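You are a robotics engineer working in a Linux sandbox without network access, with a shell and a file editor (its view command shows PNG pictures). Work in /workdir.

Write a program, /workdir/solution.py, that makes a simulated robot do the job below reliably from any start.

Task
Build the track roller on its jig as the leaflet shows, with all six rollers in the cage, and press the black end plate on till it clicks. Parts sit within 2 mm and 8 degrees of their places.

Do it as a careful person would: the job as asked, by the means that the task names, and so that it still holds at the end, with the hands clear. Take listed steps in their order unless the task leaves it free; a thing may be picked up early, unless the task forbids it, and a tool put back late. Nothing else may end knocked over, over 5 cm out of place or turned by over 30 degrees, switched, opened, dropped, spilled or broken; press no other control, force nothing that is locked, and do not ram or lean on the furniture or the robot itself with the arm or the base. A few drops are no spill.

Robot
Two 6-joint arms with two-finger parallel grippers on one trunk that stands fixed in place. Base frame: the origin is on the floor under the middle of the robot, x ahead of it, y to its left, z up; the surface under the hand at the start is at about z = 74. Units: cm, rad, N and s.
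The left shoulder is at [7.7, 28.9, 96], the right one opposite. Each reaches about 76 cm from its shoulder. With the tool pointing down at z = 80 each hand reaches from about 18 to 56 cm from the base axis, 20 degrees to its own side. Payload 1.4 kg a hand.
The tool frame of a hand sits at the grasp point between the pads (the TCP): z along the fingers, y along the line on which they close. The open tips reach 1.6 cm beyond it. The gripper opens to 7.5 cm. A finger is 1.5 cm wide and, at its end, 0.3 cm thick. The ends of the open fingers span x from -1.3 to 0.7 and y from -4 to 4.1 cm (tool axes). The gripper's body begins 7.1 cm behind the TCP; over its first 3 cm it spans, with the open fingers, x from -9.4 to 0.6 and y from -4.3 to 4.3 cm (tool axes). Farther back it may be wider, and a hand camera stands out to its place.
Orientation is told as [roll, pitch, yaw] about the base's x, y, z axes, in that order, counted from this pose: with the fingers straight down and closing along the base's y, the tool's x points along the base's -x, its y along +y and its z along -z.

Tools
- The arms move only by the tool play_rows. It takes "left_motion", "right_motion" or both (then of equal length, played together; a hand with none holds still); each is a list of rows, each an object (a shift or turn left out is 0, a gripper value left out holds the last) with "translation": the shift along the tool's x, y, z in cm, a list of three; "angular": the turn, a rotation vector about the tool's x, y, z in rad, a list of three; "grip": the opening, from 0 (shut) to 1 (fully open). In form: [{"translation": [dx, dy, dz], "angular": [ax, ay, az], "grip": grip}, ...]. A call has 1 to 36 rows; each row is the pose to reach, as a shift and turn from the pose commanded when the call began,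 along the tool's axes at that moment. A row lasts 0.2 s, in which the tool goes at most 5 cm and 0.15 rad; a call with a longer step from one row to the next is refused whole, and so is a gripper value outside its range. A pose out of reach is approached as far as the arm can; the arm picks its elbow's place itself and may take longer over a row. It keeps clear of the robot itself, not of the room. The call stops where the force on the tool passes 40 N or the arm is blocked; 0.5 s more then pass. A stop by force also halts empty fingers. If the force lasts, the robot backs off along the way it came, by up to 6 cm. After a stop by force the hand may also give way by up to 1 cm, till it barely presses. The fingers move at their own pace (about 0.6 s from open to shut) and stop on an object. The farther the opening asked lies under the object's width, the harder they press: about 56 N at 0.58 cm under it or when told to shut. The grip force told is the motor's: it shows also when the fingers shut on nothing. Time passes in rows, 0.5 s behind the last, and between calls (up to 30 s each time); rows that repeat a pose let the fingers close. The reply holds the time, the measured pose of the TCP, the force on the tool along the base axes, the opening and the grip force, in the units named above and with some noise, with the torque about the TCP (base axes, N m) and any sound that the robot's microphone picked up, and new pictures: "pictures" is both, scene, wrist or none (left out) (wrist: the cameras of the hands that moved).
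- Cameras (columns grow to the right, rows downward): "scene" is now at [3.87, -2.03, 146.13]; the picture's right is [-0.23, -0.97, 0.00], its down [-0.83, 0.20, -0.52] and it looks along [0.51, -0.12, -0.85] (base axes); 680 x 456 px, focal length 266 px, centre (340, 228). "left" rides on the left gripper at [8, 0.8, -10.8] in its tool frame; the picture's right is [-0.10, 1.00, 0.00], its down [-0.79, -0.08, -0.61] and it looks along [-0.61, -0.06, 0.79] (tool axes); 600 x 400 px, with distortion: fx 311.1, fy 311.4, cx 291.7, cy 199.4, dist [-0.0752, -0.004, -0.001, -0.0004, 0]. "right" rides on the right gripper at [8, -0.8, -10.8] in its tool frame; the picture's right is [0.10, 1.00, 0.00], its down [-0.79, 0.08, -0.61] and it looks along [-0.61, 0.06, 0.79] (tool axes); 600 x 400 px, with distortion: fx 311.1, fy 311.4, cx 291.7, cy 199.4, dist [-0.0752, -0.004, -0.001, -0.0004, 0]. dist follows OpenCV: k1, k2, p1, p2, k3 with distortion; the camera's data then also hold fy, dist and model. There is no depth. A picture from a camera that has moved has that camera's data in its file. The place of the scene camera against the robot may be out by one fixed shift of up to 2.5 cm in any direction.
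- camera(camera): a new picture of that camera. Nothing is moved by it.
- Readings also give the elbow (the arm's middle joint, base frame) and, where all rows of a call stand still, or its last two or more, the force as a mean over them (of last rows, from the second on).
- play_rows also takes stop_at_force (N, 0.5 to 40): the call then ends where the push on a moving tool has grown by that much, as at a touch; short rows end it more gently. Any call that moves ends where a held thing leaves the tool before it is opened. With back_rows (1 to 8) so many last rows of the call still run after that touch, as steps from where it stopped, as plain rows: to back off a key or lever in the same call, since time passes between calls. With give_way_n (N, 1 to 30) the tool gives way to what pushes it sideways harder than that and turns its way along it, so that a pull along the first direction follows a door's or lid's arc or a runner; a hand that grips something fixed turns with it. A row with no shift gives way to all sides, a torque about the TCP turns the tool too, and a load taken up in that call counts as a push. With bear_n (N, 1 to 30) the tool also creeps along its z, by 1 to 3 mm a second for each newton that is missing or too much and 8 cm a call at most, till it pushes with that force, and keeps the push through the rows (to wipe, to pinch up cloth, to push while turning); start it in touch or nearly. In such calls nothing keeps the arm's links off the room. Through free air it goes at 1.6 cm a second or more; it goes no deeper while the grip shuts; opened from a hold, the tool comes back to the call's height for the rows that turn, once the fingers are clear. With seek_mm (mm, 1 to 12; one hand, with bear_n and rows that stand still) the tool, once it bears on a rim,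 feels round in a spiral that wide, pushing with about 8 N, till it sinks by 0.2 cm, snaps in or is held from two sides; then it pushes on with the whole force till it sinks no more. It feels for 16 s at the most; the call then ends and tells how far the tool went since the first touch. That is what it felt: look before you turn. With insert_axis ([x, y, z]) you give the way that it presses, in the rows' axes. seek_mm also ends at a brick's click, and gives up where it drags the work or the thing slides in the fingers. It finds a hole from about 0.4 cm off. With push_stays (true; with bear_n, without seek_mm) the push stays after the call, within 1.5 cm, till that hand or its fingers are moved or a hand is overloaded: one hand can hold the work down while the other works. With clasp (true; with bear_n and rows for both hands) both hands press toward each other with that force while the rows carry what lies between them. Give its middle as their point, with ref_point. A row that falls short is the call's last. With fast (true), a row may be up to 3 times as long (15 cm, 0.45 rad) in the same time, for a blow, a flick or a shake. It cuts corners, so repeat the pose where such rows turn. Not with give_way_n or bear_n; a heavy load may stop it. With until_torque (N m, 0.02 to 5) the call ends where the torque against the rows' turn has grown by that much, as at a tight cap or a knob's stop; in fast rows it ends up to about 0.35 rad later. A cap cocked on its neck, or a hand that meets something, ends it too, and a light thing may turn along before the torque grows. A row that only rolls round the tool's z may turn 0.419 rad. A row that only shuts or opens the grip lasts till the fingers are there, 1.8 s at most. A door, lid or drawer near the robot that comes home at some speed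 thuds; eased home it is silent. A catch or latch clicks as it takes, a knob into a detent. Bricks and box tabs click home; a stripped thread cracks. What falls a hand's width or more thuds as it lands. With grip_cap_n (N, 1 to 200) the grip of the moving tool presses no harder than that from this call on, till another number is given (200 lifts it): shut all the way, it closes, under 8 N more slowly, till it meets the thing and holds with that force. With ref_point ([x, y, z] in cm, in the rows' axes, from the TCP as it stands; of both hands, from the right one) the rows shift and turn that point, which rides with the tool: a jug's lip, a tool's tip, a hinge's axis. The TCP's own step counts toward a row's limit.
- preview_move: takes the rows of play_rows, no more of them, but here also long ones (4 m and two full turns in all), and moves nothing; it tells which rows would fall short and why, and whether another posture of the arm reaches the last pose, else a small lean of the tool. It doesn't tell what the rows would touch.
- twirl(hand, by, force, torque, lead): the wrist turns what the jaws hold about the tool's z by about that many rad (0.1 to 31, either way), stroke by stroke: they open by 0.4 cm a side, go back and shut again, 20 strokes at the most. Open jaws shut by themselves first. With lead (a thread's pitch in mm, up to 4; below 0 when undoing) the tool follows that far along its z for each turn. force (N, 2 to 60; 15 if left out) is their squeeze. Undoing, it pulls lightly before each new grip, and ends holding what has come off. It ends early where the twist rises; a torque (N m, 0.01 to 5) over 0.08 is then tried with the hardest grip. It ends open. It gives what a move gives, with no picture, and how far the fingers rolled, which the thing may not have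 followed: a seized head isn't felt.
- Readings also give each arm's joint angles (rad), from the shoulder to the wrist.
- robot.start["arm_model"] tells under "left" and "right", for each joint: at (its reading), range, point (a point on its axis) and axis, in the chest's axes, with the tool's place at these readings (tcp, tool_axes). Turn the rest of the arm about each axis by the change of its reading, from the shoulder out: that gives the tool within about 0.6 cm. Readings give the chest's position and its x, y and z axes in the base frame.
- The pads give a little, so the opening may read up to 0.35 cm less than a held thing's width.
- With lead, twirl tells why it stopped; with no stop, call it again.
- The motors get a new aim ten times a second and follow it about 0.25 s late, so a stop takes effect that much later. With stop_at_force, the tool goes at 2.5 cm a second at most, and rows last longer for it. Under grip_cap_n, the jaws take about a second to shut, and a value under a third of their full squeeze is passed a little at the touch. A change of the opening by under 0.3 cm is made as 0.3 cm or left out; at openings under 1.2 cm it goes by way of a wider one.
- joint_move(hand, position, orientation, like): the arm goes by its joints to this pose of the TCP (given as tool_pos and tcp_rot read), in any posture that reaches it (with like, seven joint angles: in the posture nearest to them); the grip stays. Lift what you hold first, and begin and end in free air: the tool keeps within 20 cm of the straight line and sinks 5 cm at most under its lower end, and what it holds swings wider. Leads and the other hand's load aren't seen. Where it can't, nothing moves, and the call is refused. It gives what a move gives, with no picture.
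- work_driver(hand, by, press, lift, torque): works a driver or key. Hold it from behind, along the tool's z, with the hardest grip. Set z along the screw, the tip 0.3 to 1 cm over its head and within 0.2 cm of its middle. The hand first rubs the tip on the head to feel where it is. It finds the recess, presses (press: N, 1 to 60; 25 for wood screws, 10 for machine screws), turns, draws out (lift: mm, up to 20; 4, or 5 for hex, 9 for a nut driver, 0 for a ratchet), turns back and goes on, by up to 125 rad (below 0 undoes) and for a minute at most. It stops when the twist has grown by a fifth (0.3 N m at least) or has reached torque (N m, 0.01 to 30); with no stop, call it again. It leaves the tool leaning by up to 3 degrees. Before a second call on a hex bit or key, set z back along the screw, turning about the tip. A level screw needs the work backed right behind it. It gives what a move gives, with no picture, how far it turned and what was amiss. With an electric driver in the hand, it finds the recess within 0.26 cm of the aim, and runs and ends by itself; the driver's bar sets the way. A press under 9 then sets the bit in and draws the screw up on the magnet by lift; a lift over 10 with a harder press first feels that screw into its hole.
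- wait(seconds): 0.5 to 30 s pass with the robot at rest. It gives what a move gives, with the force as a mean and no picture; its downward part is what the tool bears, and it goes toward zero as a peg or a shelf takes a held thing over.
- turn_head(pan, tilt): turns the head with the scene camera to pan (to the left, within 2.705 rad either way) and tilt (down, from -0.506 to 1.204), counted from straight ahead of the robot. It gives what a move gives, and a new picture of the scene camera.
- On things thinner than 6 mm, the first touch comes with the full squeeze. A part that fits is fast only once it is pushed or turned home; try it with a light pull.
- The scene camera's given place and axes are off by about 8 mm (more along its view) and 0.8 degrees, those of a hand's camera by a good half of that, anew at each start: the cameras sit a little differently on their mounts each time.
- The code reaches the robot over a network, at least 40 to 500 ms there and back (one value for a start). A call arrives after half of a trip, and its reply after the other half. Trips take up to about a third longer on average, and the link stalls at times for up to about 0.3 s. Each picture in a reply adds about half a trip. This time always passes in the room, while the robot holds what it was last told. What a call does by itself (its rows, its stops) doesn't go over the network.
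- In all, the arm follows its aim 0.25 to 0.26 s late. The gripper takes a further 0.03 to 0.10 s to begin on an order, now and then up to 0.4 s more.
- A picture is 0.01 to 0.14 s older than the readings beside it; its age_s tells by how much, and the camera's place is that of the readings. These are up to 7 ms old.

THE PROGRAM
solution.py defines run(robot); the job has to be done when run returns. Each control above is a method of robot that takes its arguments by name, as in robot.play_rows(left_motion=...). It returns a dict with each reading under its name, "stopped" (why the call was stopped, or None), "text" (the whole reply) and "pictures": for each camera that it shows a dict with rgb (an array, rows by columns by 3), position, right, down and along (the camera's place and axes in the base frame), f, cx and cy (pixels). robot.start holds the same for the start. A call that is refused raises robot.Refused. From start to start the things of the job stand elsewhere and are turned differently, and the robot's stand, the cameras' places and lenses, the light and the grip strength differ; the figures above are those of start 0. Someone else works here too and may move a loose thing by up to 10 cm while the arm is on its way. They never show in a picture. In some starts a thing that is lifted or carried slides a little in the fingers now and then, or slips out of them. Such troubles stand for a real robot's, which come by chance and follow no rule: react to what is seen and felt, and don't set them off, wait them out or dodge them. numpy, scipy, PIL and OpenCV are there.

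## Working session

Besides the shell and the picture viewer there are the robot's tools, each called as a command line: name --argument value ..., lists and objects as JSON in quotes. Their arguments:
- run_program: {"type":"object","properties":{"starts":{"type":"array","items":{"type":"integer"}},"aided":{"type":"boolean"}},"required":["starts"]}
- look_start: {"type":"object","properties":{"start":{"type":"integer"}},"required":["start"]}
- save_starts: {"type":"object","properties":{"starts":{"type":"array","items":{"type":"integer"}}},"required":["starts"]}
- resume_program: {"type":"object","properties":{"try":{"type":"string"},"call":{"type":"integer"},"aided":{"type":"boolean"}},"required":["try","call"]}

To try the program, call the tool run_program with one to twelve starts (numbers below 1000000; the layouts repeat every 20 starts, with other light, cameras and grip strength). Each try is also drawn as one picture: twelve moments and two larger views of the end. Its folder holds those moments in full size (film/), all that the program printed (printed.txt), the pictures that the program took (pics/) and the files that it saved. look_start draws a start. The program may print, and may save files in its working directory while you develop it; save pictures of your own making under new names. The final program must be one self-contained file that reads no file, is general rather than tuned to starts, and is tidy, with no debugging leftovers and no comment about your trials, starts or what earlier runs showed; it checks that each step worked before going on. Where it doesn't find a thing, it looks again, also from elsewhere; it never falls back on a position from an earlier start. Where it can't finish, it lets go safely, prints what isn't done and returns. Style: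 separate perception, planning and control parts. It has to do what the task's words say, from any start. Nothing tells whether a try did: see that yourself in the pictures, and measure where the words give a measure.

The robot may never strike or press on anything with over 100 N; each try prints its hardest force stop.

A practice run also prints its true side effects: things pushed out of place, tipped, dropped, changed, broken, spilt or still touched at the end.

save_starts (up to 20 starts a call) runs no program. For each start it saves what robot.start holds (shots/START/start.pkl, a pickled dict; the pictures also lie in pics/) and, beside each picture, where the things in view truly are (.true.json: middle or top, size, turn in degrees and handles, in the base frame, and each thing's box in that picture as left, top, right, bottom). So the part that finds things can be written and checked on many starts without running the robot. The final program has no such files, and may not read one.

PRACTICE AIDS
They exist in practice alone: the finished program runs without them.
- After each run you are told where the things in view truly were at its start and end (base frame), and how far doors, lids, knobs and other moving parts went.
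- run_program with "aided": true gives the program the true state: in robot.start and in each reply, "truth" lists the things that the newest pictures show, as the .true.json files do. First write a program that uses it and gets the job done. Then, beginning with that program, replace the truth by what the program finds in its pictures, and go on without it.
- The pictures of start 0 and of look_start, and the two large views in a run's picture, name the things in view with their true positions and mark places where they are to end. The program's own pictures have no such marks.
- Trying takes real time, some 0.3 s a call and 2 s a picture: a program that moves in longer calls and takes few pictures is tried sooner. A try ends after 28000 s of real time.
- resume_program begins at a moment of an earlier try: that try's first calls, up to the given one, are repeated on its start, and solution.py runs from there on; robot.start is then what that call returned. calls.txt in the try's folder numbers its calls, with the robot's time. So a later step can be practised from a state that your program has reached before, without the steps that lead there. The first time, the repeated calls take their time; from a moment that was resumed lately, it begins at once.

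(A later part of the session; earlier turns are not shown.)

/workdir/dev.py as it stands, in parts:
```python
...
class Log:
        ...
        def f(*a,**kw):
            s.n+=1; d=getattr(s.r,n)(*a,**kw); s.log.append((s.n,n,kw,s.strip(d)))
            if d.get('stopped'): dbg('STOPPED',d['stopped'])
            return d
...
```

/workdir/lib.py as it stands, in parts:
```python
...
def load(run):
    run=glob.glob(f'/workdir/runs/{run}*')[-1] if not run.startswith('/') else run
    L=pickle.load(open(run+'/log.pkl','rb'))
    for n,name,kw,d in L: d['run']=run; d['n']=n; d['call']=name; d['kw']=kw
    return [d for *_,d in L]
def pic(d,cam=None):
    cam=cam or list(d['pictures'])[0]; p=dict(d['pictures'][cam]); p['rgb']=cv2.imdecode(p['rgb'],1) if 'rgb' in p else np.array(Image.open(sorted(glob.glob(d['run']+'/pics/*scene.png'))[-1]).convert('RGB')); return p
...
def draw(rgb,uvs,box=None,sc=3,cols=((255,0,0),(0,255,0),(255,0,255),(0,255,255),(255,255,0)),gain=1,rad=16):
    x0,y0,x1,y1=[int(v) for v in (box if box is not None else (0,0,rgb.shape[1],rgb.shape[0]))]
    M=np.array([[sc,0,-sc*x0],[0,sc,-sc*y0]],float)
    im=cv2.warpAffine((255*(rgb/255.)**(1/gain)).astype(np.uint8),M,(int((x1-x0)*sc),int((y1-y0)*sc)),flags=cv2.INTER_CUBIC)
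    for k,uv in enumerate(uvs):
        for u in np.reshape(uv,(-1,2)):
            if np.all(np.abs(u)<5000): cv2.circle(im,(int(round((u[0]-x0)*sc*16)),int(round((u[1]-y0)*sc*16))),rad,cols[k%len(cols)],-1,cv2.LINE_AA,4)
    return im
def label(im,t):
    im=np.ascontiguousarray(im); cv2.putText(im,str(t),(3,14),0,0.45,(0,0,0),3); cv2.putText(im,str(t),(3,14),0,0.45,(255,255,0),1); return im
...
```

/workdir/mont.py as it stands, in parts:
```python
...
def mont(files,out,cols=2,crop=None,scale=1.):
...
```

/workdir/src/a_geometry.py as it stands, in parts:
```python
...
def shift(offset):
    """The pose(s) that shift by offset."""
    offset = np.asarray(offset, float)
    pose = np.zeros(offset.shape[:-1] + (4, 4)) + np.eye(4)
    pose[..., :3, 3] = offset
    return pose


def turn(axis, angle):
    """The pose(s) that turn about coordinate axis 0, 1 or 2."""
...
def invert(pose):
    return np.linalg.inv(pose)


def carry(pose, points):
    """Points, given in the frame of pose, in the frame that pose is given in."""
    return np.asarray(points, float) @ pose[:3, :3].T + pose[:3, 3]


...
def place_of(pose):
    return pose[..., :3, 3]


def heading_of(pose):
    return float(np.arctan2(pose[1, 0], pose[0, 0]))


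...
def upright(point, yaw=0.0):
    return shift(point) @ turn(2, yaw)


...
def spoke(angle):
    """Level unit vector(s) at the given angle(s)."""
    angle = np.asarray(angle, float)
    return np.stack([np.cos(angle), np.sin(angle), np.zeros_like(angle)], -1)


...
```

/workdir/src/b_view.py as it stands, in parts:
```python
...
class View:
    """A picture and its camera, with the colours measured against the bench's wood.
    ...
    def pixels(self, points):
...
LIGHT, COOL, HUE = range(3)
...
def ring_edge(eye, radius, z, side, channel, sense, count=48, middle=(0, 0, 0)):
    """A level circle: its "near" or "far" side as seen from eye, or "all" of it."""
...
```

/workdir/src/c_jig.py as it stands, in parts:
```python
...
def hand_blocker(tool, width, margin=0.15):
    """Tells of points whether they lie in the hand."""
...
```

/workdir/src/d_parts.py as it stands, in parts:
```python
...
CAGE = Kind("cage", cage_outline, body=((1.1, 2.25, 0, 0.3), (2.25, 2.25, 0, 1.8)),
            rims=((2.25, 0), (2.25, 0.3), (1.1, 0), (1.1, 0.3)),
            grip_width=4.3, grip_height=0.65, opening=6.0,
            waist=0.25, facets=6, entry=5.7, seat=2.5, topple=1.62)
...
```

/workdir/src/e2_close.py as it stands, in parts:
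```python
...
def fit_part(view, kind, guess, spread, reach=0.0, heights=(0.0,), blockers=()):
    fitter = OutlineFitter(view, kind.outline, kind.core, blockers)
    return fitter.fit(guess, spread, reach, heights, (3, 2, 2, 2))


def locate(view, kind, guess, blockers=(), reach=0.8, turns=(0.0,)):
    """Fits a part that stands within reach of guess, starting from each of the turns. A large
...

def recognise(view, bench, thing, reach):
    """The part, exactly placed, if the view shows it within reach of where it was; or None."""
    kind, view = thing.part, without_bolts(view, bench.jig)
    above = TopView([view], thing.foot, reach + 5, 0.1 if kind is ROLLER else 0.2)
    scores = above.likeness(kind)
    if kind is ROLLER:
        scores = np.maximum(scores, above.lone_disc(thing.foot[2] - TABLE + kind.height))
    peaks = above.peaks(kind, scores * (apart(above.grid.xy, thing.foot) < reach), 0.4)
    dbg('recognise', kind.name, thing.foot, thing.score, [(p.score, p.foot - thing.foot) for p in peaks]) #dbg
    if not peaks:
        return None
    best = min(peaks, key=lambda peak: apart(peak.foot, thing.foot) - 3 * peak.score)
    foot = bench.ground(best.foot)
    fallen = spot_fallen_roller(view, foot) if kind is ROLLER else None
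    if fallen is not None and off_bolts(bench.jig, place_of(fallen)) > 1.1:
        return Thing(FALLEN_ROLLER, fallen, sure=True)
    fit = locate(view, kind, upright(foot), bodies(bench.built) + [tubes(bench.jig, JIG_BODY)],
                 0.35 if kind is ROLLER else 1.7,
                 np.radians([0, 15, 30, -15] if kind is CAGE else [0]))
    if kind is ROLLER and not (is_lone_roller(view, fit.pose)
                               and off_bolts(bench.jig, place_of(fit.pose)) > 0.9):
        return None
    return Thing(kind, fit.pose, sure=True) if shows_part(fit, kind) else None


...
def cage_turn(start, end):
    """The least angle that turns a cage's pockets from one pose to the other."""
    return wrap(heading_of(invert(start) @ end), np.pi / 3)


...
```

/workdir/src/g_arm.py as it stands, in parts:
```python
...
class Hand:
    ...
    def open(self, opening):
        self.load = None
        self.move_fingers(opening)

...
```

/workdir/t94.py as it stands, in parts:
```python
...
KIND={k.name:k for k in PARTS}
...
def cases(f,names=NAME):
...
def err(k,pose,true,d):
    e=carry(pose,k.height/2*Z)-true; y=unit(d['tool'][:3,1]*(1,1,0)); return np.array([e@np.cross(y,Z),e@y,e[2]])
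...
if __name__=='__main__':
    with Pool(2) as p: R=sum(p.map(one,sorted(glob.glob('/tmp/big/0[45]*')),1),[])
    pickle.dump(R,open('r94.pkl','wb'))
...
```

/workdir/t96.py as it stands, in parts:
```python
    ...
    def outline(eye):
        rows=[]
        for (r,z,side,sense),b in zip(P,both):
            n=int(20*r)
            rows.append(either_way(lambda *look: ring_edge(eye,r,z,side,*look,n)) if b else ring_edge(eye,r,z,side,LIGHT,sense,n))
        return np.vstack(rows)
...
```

```bash
cd /workdir && cat > t99.py <<'E'
from t94 import *
R=pickle.load(open('r93.pkl','rb')); ims=[]
want=[r for r in R if (r[2]=='end plate' and not r[3] and r[6]<0.6) or (r[2]=='cage' and r[6]<0.42)]+[('052_start2215',n,'cage',True) for n in (106,215,219,224)]
for r in want:
    d=[d for d in pickle.load(open('/tmp/big/%s.pkl'%r[0],'rb')) if d['n']==r[1]][0]; k=KIND[r[2]]
    v=View(pic(d),d['pose'],[hand_blocker(d['tool'],d['width']+0.1)]); pose=[x[1] for x in d['fits'] if x[0]==r[2]][0]
    l=[l for l in d['lines'] if l.startswith('locate '+r[2])][0]; off=np.array(l.split('[')[1][:-1].split(),float)/10
    g=upright(place_of(pose),heading_of(pose))@shift(-off)
    fit=locate(v,k,upright(place_of(g)) if r[3] else g,reach=1.7 if r[3] else 0.8,turns=np.radians([0,15,30,-15]) if r[3] and k is CAGE else (0,))
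    print(r[:4],round(fit.support,2),(place_of(fit.pose)-place_of(g)).round(2))
    o=k.outline(carry(invert(fit.pose),v.eye)); uv=v.pixels(carry(fit.pose,o[:,:3])); c=v.pixels(carry(fit.pose,k.height/2*Z)); q=311/np.linalg.norm(v.eye-place_of(fit.pose))*(k.radius+1.2)
    ims.append(cv2.resize(label(draw(pic(d)['rgb'],[uv],box=(*(c-q),*(c+q)),sc=220/2/q),r[0][-4:]+'/%d'%r[1]),(220,220)))
mont(ims,'a.png',7)
E
python t99.py
```

```text
('040_start1405', 1024, 'end plate', False) 0.55 [-0.03 -0.05  0.  ]
('041_start1415', 441, 'cage', True) 0.41 [-0.    0.36  0.  ]
('044_start1457', 474, 'end plate', False) 0.5 [ 0.5  -0.06  0.  ]
('044_start1457', 502, 'end plate', False) 0.28 [-0.22 -0.25  0.  ]
('044_start1457', 529, 'end plate', False) 0.43 [ 0.37 -0.14  0.  ]
('044_start1457', 557, 'end plate', False) 0.37 [0.29 0.18 0.  ]
('044_start1457', 678, 'end plate', False) 0.38 [ 0.42 -0.16  0.  ]
('044_start1457', 798, 'end plate', False) 0.34 [-0.13  0.12  0.  ]
('044_start1457', 921, 'end plate', False) 0.42 [0.33 0.42 0.  ]
('044_start1457', 1042, 'end plate', False) 0.45 [-0.07 -0.    0.  ]
('052_start2215', 106, 'cage', True) 0.3 [-0.93  0.85  0.  ]
('052_start2215', 224, 'cage', True) 0.31 [-0.03 -0.1   0.  ]
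('052_start2215', 106, 'cage', True) 0.3 [-0.93  0.85  0.  ]
('052_start2215', 215, 'cage', True) 0.6 [0.7  1.06 0.  ]
('052_start2215', 219, 'cage', True) 0.62 [0.84 0.67 0.  ]
('052_start2215', 224, 'cage', True) 0.31 [-0.03 -0.1   0.  ]
```

View /workdir/a.png

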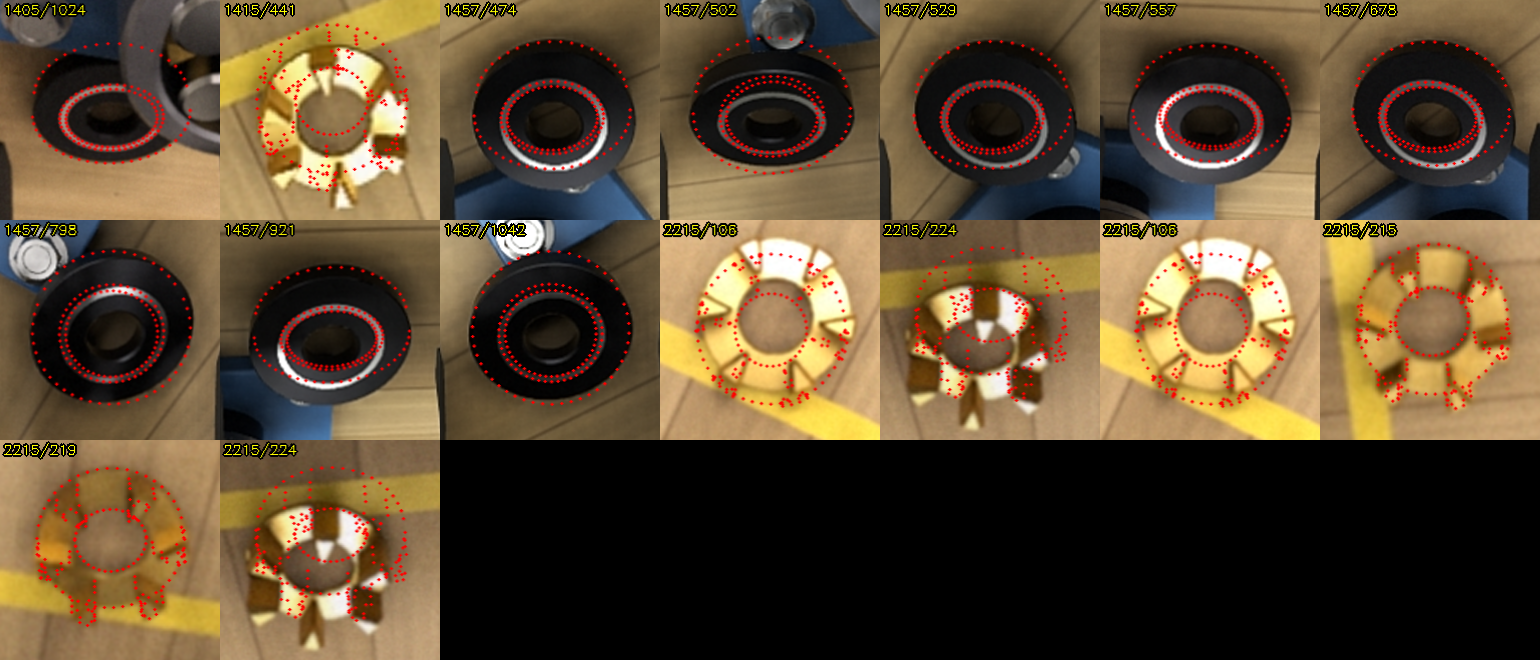

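```bash
cd /workdir && cat > t100.py <<'E'
from t94 import *
base=CAGE.outline
def rings(eye,ch,count):
    return [ring_edge(eye,1.1,0.3,"near",ch,0,int(count*.75)),ring_edge(eye,1.1,0,"far",ch,0,int(count*.75)),ring_edge(eye,2.24,0,"near",ch,0,count),ring_edge(eye,2.24,0.28,"far",ch,0,count)]
def v1(eye): return np.vstack([base(eye)]+rings(eye,LIGHT,48))
def v2(eye): return np.vstack([base(eye)]+rings(eye,LIGHT,32))
KS=[CAGE]+[dataclasses.replace(CAGE,outline=o) for o in (v1,v2)]
SP=[0.8,0.8,0.3,0.003,0.003,0.1]
def best(v,K,g,reach,turns): return max((fit_part(v,K,g@turn(2,a),SP,reach) for a in np.radians(turns)),key=lambda f:f.support)
def one(f):
    out=[]; rng=np.random.default_rng(1)
    for d in pickle.load(open(f,'rb')):
        if d['load'] or not any(l.startswith('locate cage') for l in d['lines']) or any('rummage' in l for l in d['lines']): continue
        v=View(pic(d),d['pose'],[hand_blocker(d['tool'],d['width']+0.1)]); pose=[x[1] for x in d['fits'] if x[0]=='cage'][0]
        rec=any(l.startswith('recognise') for l in d['lines']); g=upright(place_of(pose)+0.6*spoke(rng.uniform(0,7)),0 if rec else heading_of(pose))
        fs=[best(v,K,g,1.7 if rec else 0.8,(0,15,30,-15) if rec else (0,)) for K in KS]
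        away=shift(6.5*spoke(rng.uniform(0,7)))@g
        out.append((d['run'],d['n'],'steep' if rec else 'slant',*[f.support for f in fs],*[best(v,K,away,1.7,(0,30)).support for K in KS],*[np.linalg.norm(v.pixels(place_of(f.pose))-v.pixels(place_of(fs[0].pose))) for f in fs[1:]]))
    for d,k,v,guess,pose,sup,true in cases(f,['cage']):
        fs=[fit_part(v,K,guess,[0.3,0.04,0.15,0.006,0.03,0.03],0.25) for K in KS]
        out.append((d['run'],d['n'],'held',*[f.support for f in fs],*[np.hypot(*err(CAGE,f.pose,true,d)[:2]) for f in fs],*[57.3*cage_turn(fs[0].pose,f.pose) for f in fs[1:]]))
    return out
with Pool(2) as p: R=sum(p.map(one,sorted(glob.glob('/tmp/big/0[45]*')),1),[])
for k in ('steep','slant','held'):
    A=np.array([r[3:] for r in R if r[2]==k]); print(k,len(A))
    for c in range(3): print('   ',np.percentile(A[:,c],(0,2,10,50)).round(2),'err' if k=='held' else 'none',np.percentile(A[:,3+c],(50,90,100)).round(2), np.percentile(np.abs(A[:,5+c]),(50,90,100)).round(1) if c else '')
for r in R:
    if r[2]!='held' and (max(r[9:])>3 or min(r[4:6])<0.45): print(r[:3],np.round(r[3:],2))
E
time python t100.py
```

```text
steep 74
    [0.33 0.36 0.47 0.59] none [0.1  0.18 0.22] 
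    [0.43 0.44 0.48 0.54] none [0.11 0.18 0.26] [ 0.2  1.2 16.1]
    [0.41 0.44 0.5  0.55] none [0.11 0.18 0.24] [ 0.2  1.2 16.1]
slant 130
    [0.41 0.46 0.49 0.55] none [0.11 0.22 0.34] 
    [0.42 0.43 0.47 0.52] none [0.13 0.27 0.33] [0.1 0.3 0.9]
    [0.44 0.45 0.48 0.53] none [0.13 0.23 0.38] [0.1 0.2 0.7]
held 190
    [0.36 0.42 0.46 0.52] err [0.06 0.1  0.16] 
    [0.38 0.43 0.46 0.51] err [0.07 0.11 0.19] [0.1 0.3 0.8]
    [0.38 0.42 0.45 0.51] err [0.07 0.11 0.19] [0.1 0.2 0.4]
('041_start1415', 435, 'steep') [0.45 0.47 0.45 0.12 0.12 0.11 3.35 3.54]
('041_start1415', 441, 'steep') [0.4  0.52 0.52 0.17 0.17 0.18 5.78 5.75]
('041_start1415', 446, 'slant') [0.45 0.42 0.47 0.11 0.15 0.13 0.27 0.37]
('041_start1415', 448, 'slant') [0.48 0.44 0.47 0.14 0.14 0.14 0.07 0.03]
('042_start1440', 108, 'slant') [0.44 0.44 0.44 0.05 0.08 0.09 0.19 0.2 ]
('044_start460', 110, 'slant') [0.51 0.47 0.45 0.15 0.18 0.16 0.09 0.24]
('044_start460', 158, 'slant') [0.5  0.42 0.45 0.27 0.24 0.2  0.05 0.02]
('050_start2123', 129, 'slant') [0.47 0.42 0.46 0.   0.   0.   0.91 0.57]
('050_start2133', 118, 'steep') [0.49 0.43 0.43 0.03 0.05 0.06 1.52 1.6 ]
('052_start2215', 106, 'steep') [0.33 0.43 0.41 0.08 0.09 0.08 8.97 8.33]
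('052_start2215', 224, 'steep') [ 0.33  0.55  0.55  0.22  0.23  0.22 16.08 16.1 ]
('052_start2219', 129, 'steep') [0.42 0.44 0.45 0.22 0.26 0.24 1.25 1.32]
real	1m32.080s
user	2m50.310s
sys	0m8.152s
```

```bash
cd /workdir; ls; ls src bak; cat mk.sh final.sh; cat t100.py; wc -l src/*.py
```

```text
H.pkl
S.pkl
S17.pkl
a.png
al.pkl
b.png
bak
base.py
c.png
cal.pkl
cap.pkl
chk.py
dev.py
dev_data.py
dev_drop.py
dev_ghost.py
dev_pinch.py
dev_roll.py
dev_topple.py
dev_turn.py
e1.py
e2.py
e3.py
e4.py
e5.py
ed.py
ev.py
final.sh
insp.pkl
iv.pkl
lay.py
ld.pkl
lib.py
mk.sh
mont.py
old
oor.pkl
pics
r93.pkl
r94.pkl
rec.pkl
rec2.pkl
replay.py
rl.pkl
runs
shots
show.py
six.py
solution.py
src
st305.pkl
start0
strip.py
t1.py
t10.py
t100.py
t11.py
t12.py
t13.py
t14.py
t15.py
t16.py
t17.py
t18.py
t19.py
t2.py
t20.py
t21.py
t22.py
t23.py
t24.py
t25.py
t26.py
t27.py
t28.py
t29.py
t3.py
t30.py
t31.py
t32.py
t33.py
t34.py
t35.py
t36.py
t37.py
t38.py
t39.py
t4.py
t40.py
t41.py
t42.py
t43.py
t44.py
t45.py
t46.py
t47.py
t48.py
t49.py
t5.py
t50.py
t51.py
t52.py
t53.py
t54.py
t55.py
t56.py
t57.py
t58.py
t59.py
t6.py
t60.py
t61.py
t62.py
t63.py
t64.py
t65.py
t66.py
t67.py
t68.py
t69.py
t69.txt
t7.py
t70.py
t71.py
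t72.py
t73.py
t74.py
t75.py
t76.py
t77.py
t78.py
t79.py
t8.py
t80.py
t81.py
t82.py
t83.py
t84.py
t85.py
t86.py
t87.py
t88.py
t89.py
t9.py
t90.py
t91.py
t92.py
t93.py
t94.py
t95.py
t96.py
t97.py
t98.py
t99.py
tol.py
vis.py
wrapfmt.py
x1.py
x2.py
x3.py
bak:
final_a.py
final_b.py
final_c.py
final_d.py
src_24152140.tgz
src_24153452.tgz
src_24153540.tgz
src_24154841.tgz
src_24163321.tgz
src_24165925.tgz
src_24185152.tgz
src_24200544.tgz
src_24205303.tgz
src_24211941.tgz
src_24212034.tgz
src_24212043.tgz
src_24221148.tgz
src_24221918.tgz
src_24225850.tgz
src_24231452.tgz
src_24235442.tgz
src_25010527.tgz
src_25014713.tgz
src_25031652.tgz
src_25043939.tgz
src_25045833.tgz
src_25051507.tgz
src_25051657.tgz
src_25053356.tgz
src_25061244.tgz

src:
a_geometry.py
b_view.py
c_jig.py
d_parts.py
e1_survey.py
e2_close.py
e3_astray.py
f_plan.py
g_arm.py
h_job.py
cd /workdir; cat src/*.py dev.py > solution.py; python -c "import solution" && mkdir -p bak && tar czf bak/src_$(date +%d%H%M%S).tgz src
cd /workdir; cat src/*.py | grep -v '#dbg$' > solution.py; python -c "import solution" && ! grep -n dbg solution.py && wc -l solution.py
from t94 import *
base=CAGE.outline
def rings(eye,ch,count):
    return [ring_edge(eye,1.1,0.3,"near",ch,0,int(count*.75)),ring_edge(eye,1.1,0,"far",ch,0,int(count*.75)),ring_edge(eye,2.24,0,"near",ch,0,count),ring_edge(eye,2.24,0.28,"far",ch,0,count)]
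def v1(eye): return np.vstack([base(eye)]+rings(eye,LIGHT,48))
def v2(eye): return np.vstack([base(eye)]+rings(eye,LIGHT,32))
KS=[CAGE]+[dataclasses.replace(CAGE,outline=o) for o in (v1,v2)]
SP=[0.8,0.8,0.3,0.003,0.003,0.1]
def best(v,K,g,reach,turns): return max((fit_part(v,K,g@turn(2,a),SP,reach) for a in np.radians(turns)),key=lambda f:f.support)
def one(f):
    out=[]; rng=np.random.default_rng(1)
    for d in pickle.load(open(f,'rb')):
        if d['load'] or not any(l.startswith('locate cage') for l in d['lines']) or any('rummage' in l for l in d['lines']): continue
        v=View(pic(d),d['pose'],[hand_blocker(d['tool'],d['width']+0.1)]); pose=[x[1] for x in d['fits'] if x[0]=='cage'][0]
        rec=any(l.startswith('recognise') for l in d['lines']); g=upright(place_of(pose)+0.6*spoke(rng.uniform(0,7)),0 if rec else heading_of(pose))
        fs=[best(v,K,g,1.7 if rec else 0.8,(0,15,30,-15) if rec else (0,)) for K in KS]
        away=shift(6.5*spoke(rng.uniform(0,7)))@g
        out.append((d['run'],d['n'],'steep' if rec else 'slant',*[f.support for f in fs],*[best(v,K,away,1.7,(0,30)).support for K in KS],*[np.linalg.norm(v.pixels(place_of(f.pose))-v.pixels(place_of(fs[0].pose))) for f in fs[1:]]))
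    for d,k,v,guess,pose,sup,true in cases(f,['cage']):
        fs=[fit_part(v,K,guess,[0.3,0.04,0.15,0.006,0.03,0.03],0.25) for K in KS]
        out.append((d['run'],d['n'],'held',*[f.support for f in fs],*[np.hypot(*err(CAGE,f.pose,true,d)[:2]) for f in fs],*[57.3*cage_turn(fs[0].pose,f.pose) for f in fs[1:]]))
    return out
with Pool(2) as p: R=sum(p.map(one,sorted(glob.glob('/tmp/big/0[45]*')),1),[])
for k in ('steep','slant','held'):
    A=np.array([r[3:] for r in R if r[2]==k]); print(k,len(A))
    for c in range(3): print('   ',np.percentile(A[:,c],(0,2,10,50)).round(2),'err' if k=='held' else 'none',np.percentile(A[:,3+c],(50,90,100)).round(2), np.percentile(np.abs(A[:,5+c]),(50,90,100)).round(1) if c else '')
for r in R:
    if r[2]!='held' and (max(r[9:])>3 or min(r[4:6])<0.45): print(r[:3],np.round(r[3:],2))
   211 src/a_geometry.py
   305 src/b_view.py
   205 src/c_jig.py
   210 src/d_parts.py
   364 src/e1_survey.py
   208 src/e2_close.py
   192 src/e3_astray.py
   400 src/f_plan.py
   209 src/g_arm.py
   731 src/h_job.py
  3035 total
```

```bash
cd /workdir; cat src/d_parts.py
```

```text
# ======================================================================================
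# Perception: the parts
# ======================================================================================

# A part's frame lies in the middle of its underside, with z along its axis. The cage's
# x points at a pocket.


def either_way(make_edge):
    """An edge whose background is unknown: it may show in brightness or in hue."""
    return np.vstack([make_edge(LIGHT, 0), make_edge(COOL, 0)])


def race_outline(eye):
    return np.vstack([either_way(partial(ring_edge, eye, 2.585, 0.48, "all", count=60)),
                      ring_edge(eye, 2.59, 0.02, "near", LIGHT, 0, 40),
                      ring_edge(eye, 0.49, 3.65, "all", LIGHT, 1, 40)])


PRONGS = turn(2, (np.arange(6) + 0.5) * np.pi / 3)
PRONG_WAIST = np.array([(2.15, 0.38, 1.45), (2.15, -0.38, 1.45), (1.25, 0, 1.45)])
PRONG_TIP = np.array([(2.1, 0.25, 1.8), (2.1, -0.25, 1.8), (1.42, 0, 1.8)])


def cage_outline(eye):
    edges = [ring_edge(eye, 1.1, 0.3, "near", COOL, -1, 36),
             ring_edge(eye, 1.1, 0, "far", COOL, -1, 36),
             ring_edge(eye, 2.24, 0, "near", COOL, 1), ring_edge(eye, 2.24, 0.28, "far", COOL, 1)]
    for waist, tip in zip(carried(PRONGS, PRONG_WAIST), carried(PRONGS, PRONG_TIP)):
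        for k in range(3):
            out = np.cross(Z, tip[k] - tip[k - 1])
            edges += [line_edge(tip[k - 1], tip[k], out, LIGHT, 0, 2),
                      line_edge(waist[k] - 1.1 * Z, waist[k],
                                np.cross(Z, eye - waist[k]), LIGHT, 0, 3)]
            if k != 1:
                edges.append(line_edge(waist[k - 1], waist[k], out, LIGHT, 0, 2))
    return np.vstack(edges)


def prong_tips_outline(_eye):
    """What shows of the cage inside the tyre."""
    return np.vstack([line_edge(tip[2], tip[k], tip[k] - tip[1 - k], LIGHT, 0, 4)
                      for tip in carried(PRONGS, PRONG_TIP) for k in (0, 1)])


def is_steep(eye):
    return np.hypot(*eye[:2]) < 0.3 * eye[2]


def tyre_outline(eye):
    """The rims of the top. At a slant, their bevels show as bands, and the foot shows too."""
    if is_steep(eye):
        return np.vstack([either_way(partial(ring_edge, eye, 2.89, 2.32, "all", count=60)),
                          either_way(partial(ring_edge, eye, 2.34, 2.29, "all"))])
    return np.vstack([either_way(partial(ring_edge, eye, 2.89, 2.33, "far")),
                      either_way(partial(ring_edge, eye, 2.375, 2.33, "near")),
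                      ring_edge(eye, 2.84, 2.35, "near", LIGHT, 1),
                      ring_edge(eye, 2.94, 2.22, "near", LIGHT, -1),
                      ring_edge(eye, 2.43, 2.35, "far", LIGHT, 0),
                      ring_edge(eye, 2.94, 0.1, "near", LIGHT, 0),
                      ring_edge(eye, 2.33, 0.12, "far", LIGHT, -1)])


def end_plate_outline(eye):
    return np.vstack([ring_edge(eye, 1.5, 0.8, "all", LIGHT, 1),
                      ring_edge(eye, 1.7, 0.8, "all", LIGHT, -1),
                      ring_edge(eye, 2.58, 0.78, "far", LIGHT, 0),
                      ring_edge(eye, 2.58, 0.02, "near", LIGHT, 0)])


def roller_outline(eye):
    """The bevel round the top. At a slant, its near side shows as a bright band."""
    if is_steep(eye):
        return either_way(partial(ring_edge, eye, 0.59, 1.9, "all", count=24))
    return np.vstack([either_way(partial(ring_edge, eye, 0.6, 1.9, "far", count=24)),
                      ring_edge(eye, 0.6, 1.9, "near", LIGHT, -1, 24),
                      ring_edge(eye, 0.5, 2.0, "near", LIGHT, 0, 24)])


@dataclass(frozen=True)
class Kind:
    """A kind of part: its shape, how it is held, and how high it sits on the jig.

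    body: its tubes (inner and outer radius, foot, top). rims: the circles (radius, height)
    that show as edges. grip_height: of the fingertips over its underside. waist: where on
    its axis it is gripped when it lies askew. facets: in how many equal steps round it the
    fingers may take hold (0 for anywhere). entry: the height at which its underside may
    first meet the work on the jig. fall: from how high it is let go there. topple: the lean
    at which it comes to rest if it is knocked over.
    """

    name: str
    outline: object
    body: tuple
    grip_width: float
    grip_height: float
    opening: float
    rims: tuple = ()
    waist: float = 0.0
    facets: int = 0
    entry: float = 0.0
    seat: float = 0.0
    fall: float = -0.1
    topple: float = np.inf

    @property
    def radius(self):
        return max(tube[1] for tube in self.body)

    @property
    def height(self):
        return max(tube[3] for tube in self.body)

    @property
    def core(self):
        """The body, a little shrunk, so that it doesn't hide its own edges."""
        return tuple((inner + 0.1 * (inner > 0), outer - 0.1, foot + 0.08, top - 0.08)
                     for inner, outer, foot, top in self.body)

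    @property
    def bulk(self):
        """Tubes that are mostly filled with the part's stuff."""
        return ((1.2, 2.15, 0, 1.4),) if self.outline is cage_outline else self.core

    @property
    def corners(self):
        return [(outer, z) for _, outer, foot, top in self.body for z in (foot, top)]

    @property
    def skin(self):
        """Points on the part's rims and in its walls."""
        walls = [((inner + outer) / 2, (foot + top) / 2) for inner, outer, foot, top in self.body]
        return np.vstack([radius * spoke(np.arange(12) * np.pi / 6) + z * Z
                          for radius, z in self.corners + walls])

    def contour(self, eye):
        """An outline that holds from every side."""
        return np.vstack([ring_edge(eye, radius, z, "all", LIGHT, 0, int(60 * radius))
                          for radius, z in self.rims]
                         + [wall_edges(eye, outer, foot, top, LIGHT, 0, int(10 * (top - foot)))
                            for _, outer, foot, top in self.body])


RACE = Kind("inner race", race_outline, body=((0, 2.6, 0, 0.5), (0, 1.0, 0, 2.9), (0, 0.8, 0, 3.7)),
            rims=((2.6, 0), (2.6, 0.5), (1.0, 0.5), (1.0, 2.9), (0.8, 3.7), (0.49, 3.7), (0.49, 0)),
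            grip_width=2.0, grip_height=1.3, opening=4.4,
            waist=0.25, entry=3.9, seat=2.0, topple=2.08)
CAGE = Kind("cage", cage_outline, body=((1.1, 2.25, 0, 0.3), (2.25, 2.25, 0, 1.8)),
            rims=((2.25, 0), (2.25, 0.3), (1.1, 0), (1.1, 0.3)),
            grip_width=4.3, grip_height=0.65, opening=6.0,
            waist=0.25, facets=6, entry=5.7, seat=2.5, topple=1.62)
TYRE = Kind("tyre", tyre_outline, body=((2.33, 2.95, 0, 2.35),),
            rims=((2.93, 0), (2.93, 2.35), (2.33, 0), (2.33, 2.35)),
            grip_width=5.9, grip_height=0.9, opening=7.5,
            waist=1.3, entry=4.5, seat=2.5, topple=np.pi / 2)
ROLLER = Kind("roller", roller_outline, body=((0, 0.6, 0, 2.0),), rims=((0.6, 0.05), (0.6, 1.95)),
              grip_width=1.2, grip_height=1.2, opening=2.7,
              waist=1.55, entry=4.9, seat=2.8, fall=1.05)
FALLEN_ROLLER = Kind("fallen roller", None, body=((0, 1.1, 0, 1.2),),
                     grip_width=1.2, grip_height=0.2, opening=2.7, facets=2)
END_PLATE = Kind("end plate", end_plate_outline, body=((0.85, 2.6, 0, 0.8),),
                 rims=((2.6, 0), (2.6, 0.8), (0.85, 0), (0.85, 0.8), (1.5, 0.8), (1.7, 0.8)),
                 grip_width=5.2, grip_height=0.15, opening=6.9, waist=0.4, entry=5.7, seat=4.9)
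PARTS = (RACE, CAGE, TYRE, ROLLER, END_PLATE)
PITCH_RADIUS = 1.66


@dataclass(eq=False)
class Thing:
    """A part on the bench or on the jig. A fallen roller's x lies along its axis.

    score: how much it looks like such a part. sure: it has been seen from close by.
    """

    kind: Kind
    pose: np.ndarray
    score: float = 1.0
    sure: bool = False

    @property
    def foot(self):
        return place_of(self.pose)

    @property
    def middle(self):
        return carry(self.pose, self.kind.height / 2 * Z)

    @property
    def askew(self):
        return lean_of(self.pose) > 0.15

    @property
    def part(self):
        """The kind of part it is, however it lies."""
        return ROLLER if self.kind is FALLEN_ROLLER else self.kind

    @property
    def as_part(self):
        """The thing as a part of that kind, with z along its axis."""
        if self.kind is not FALLEN_ROLLER:
            return self
        end = self.pose @ shift([-ROLLER.height / 2, 0, ROLLER.radius])
        return Thing(ROLLER, end @ turn(1, np.pi / 2))

    @property
    def claim(self):
        """Its claim to its spot. Bits of the larger parts may look like rollers."""
        return 2.0 if self.sure else min(self.score, 0.62 if self.part is ROLLER else 1.0)
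```

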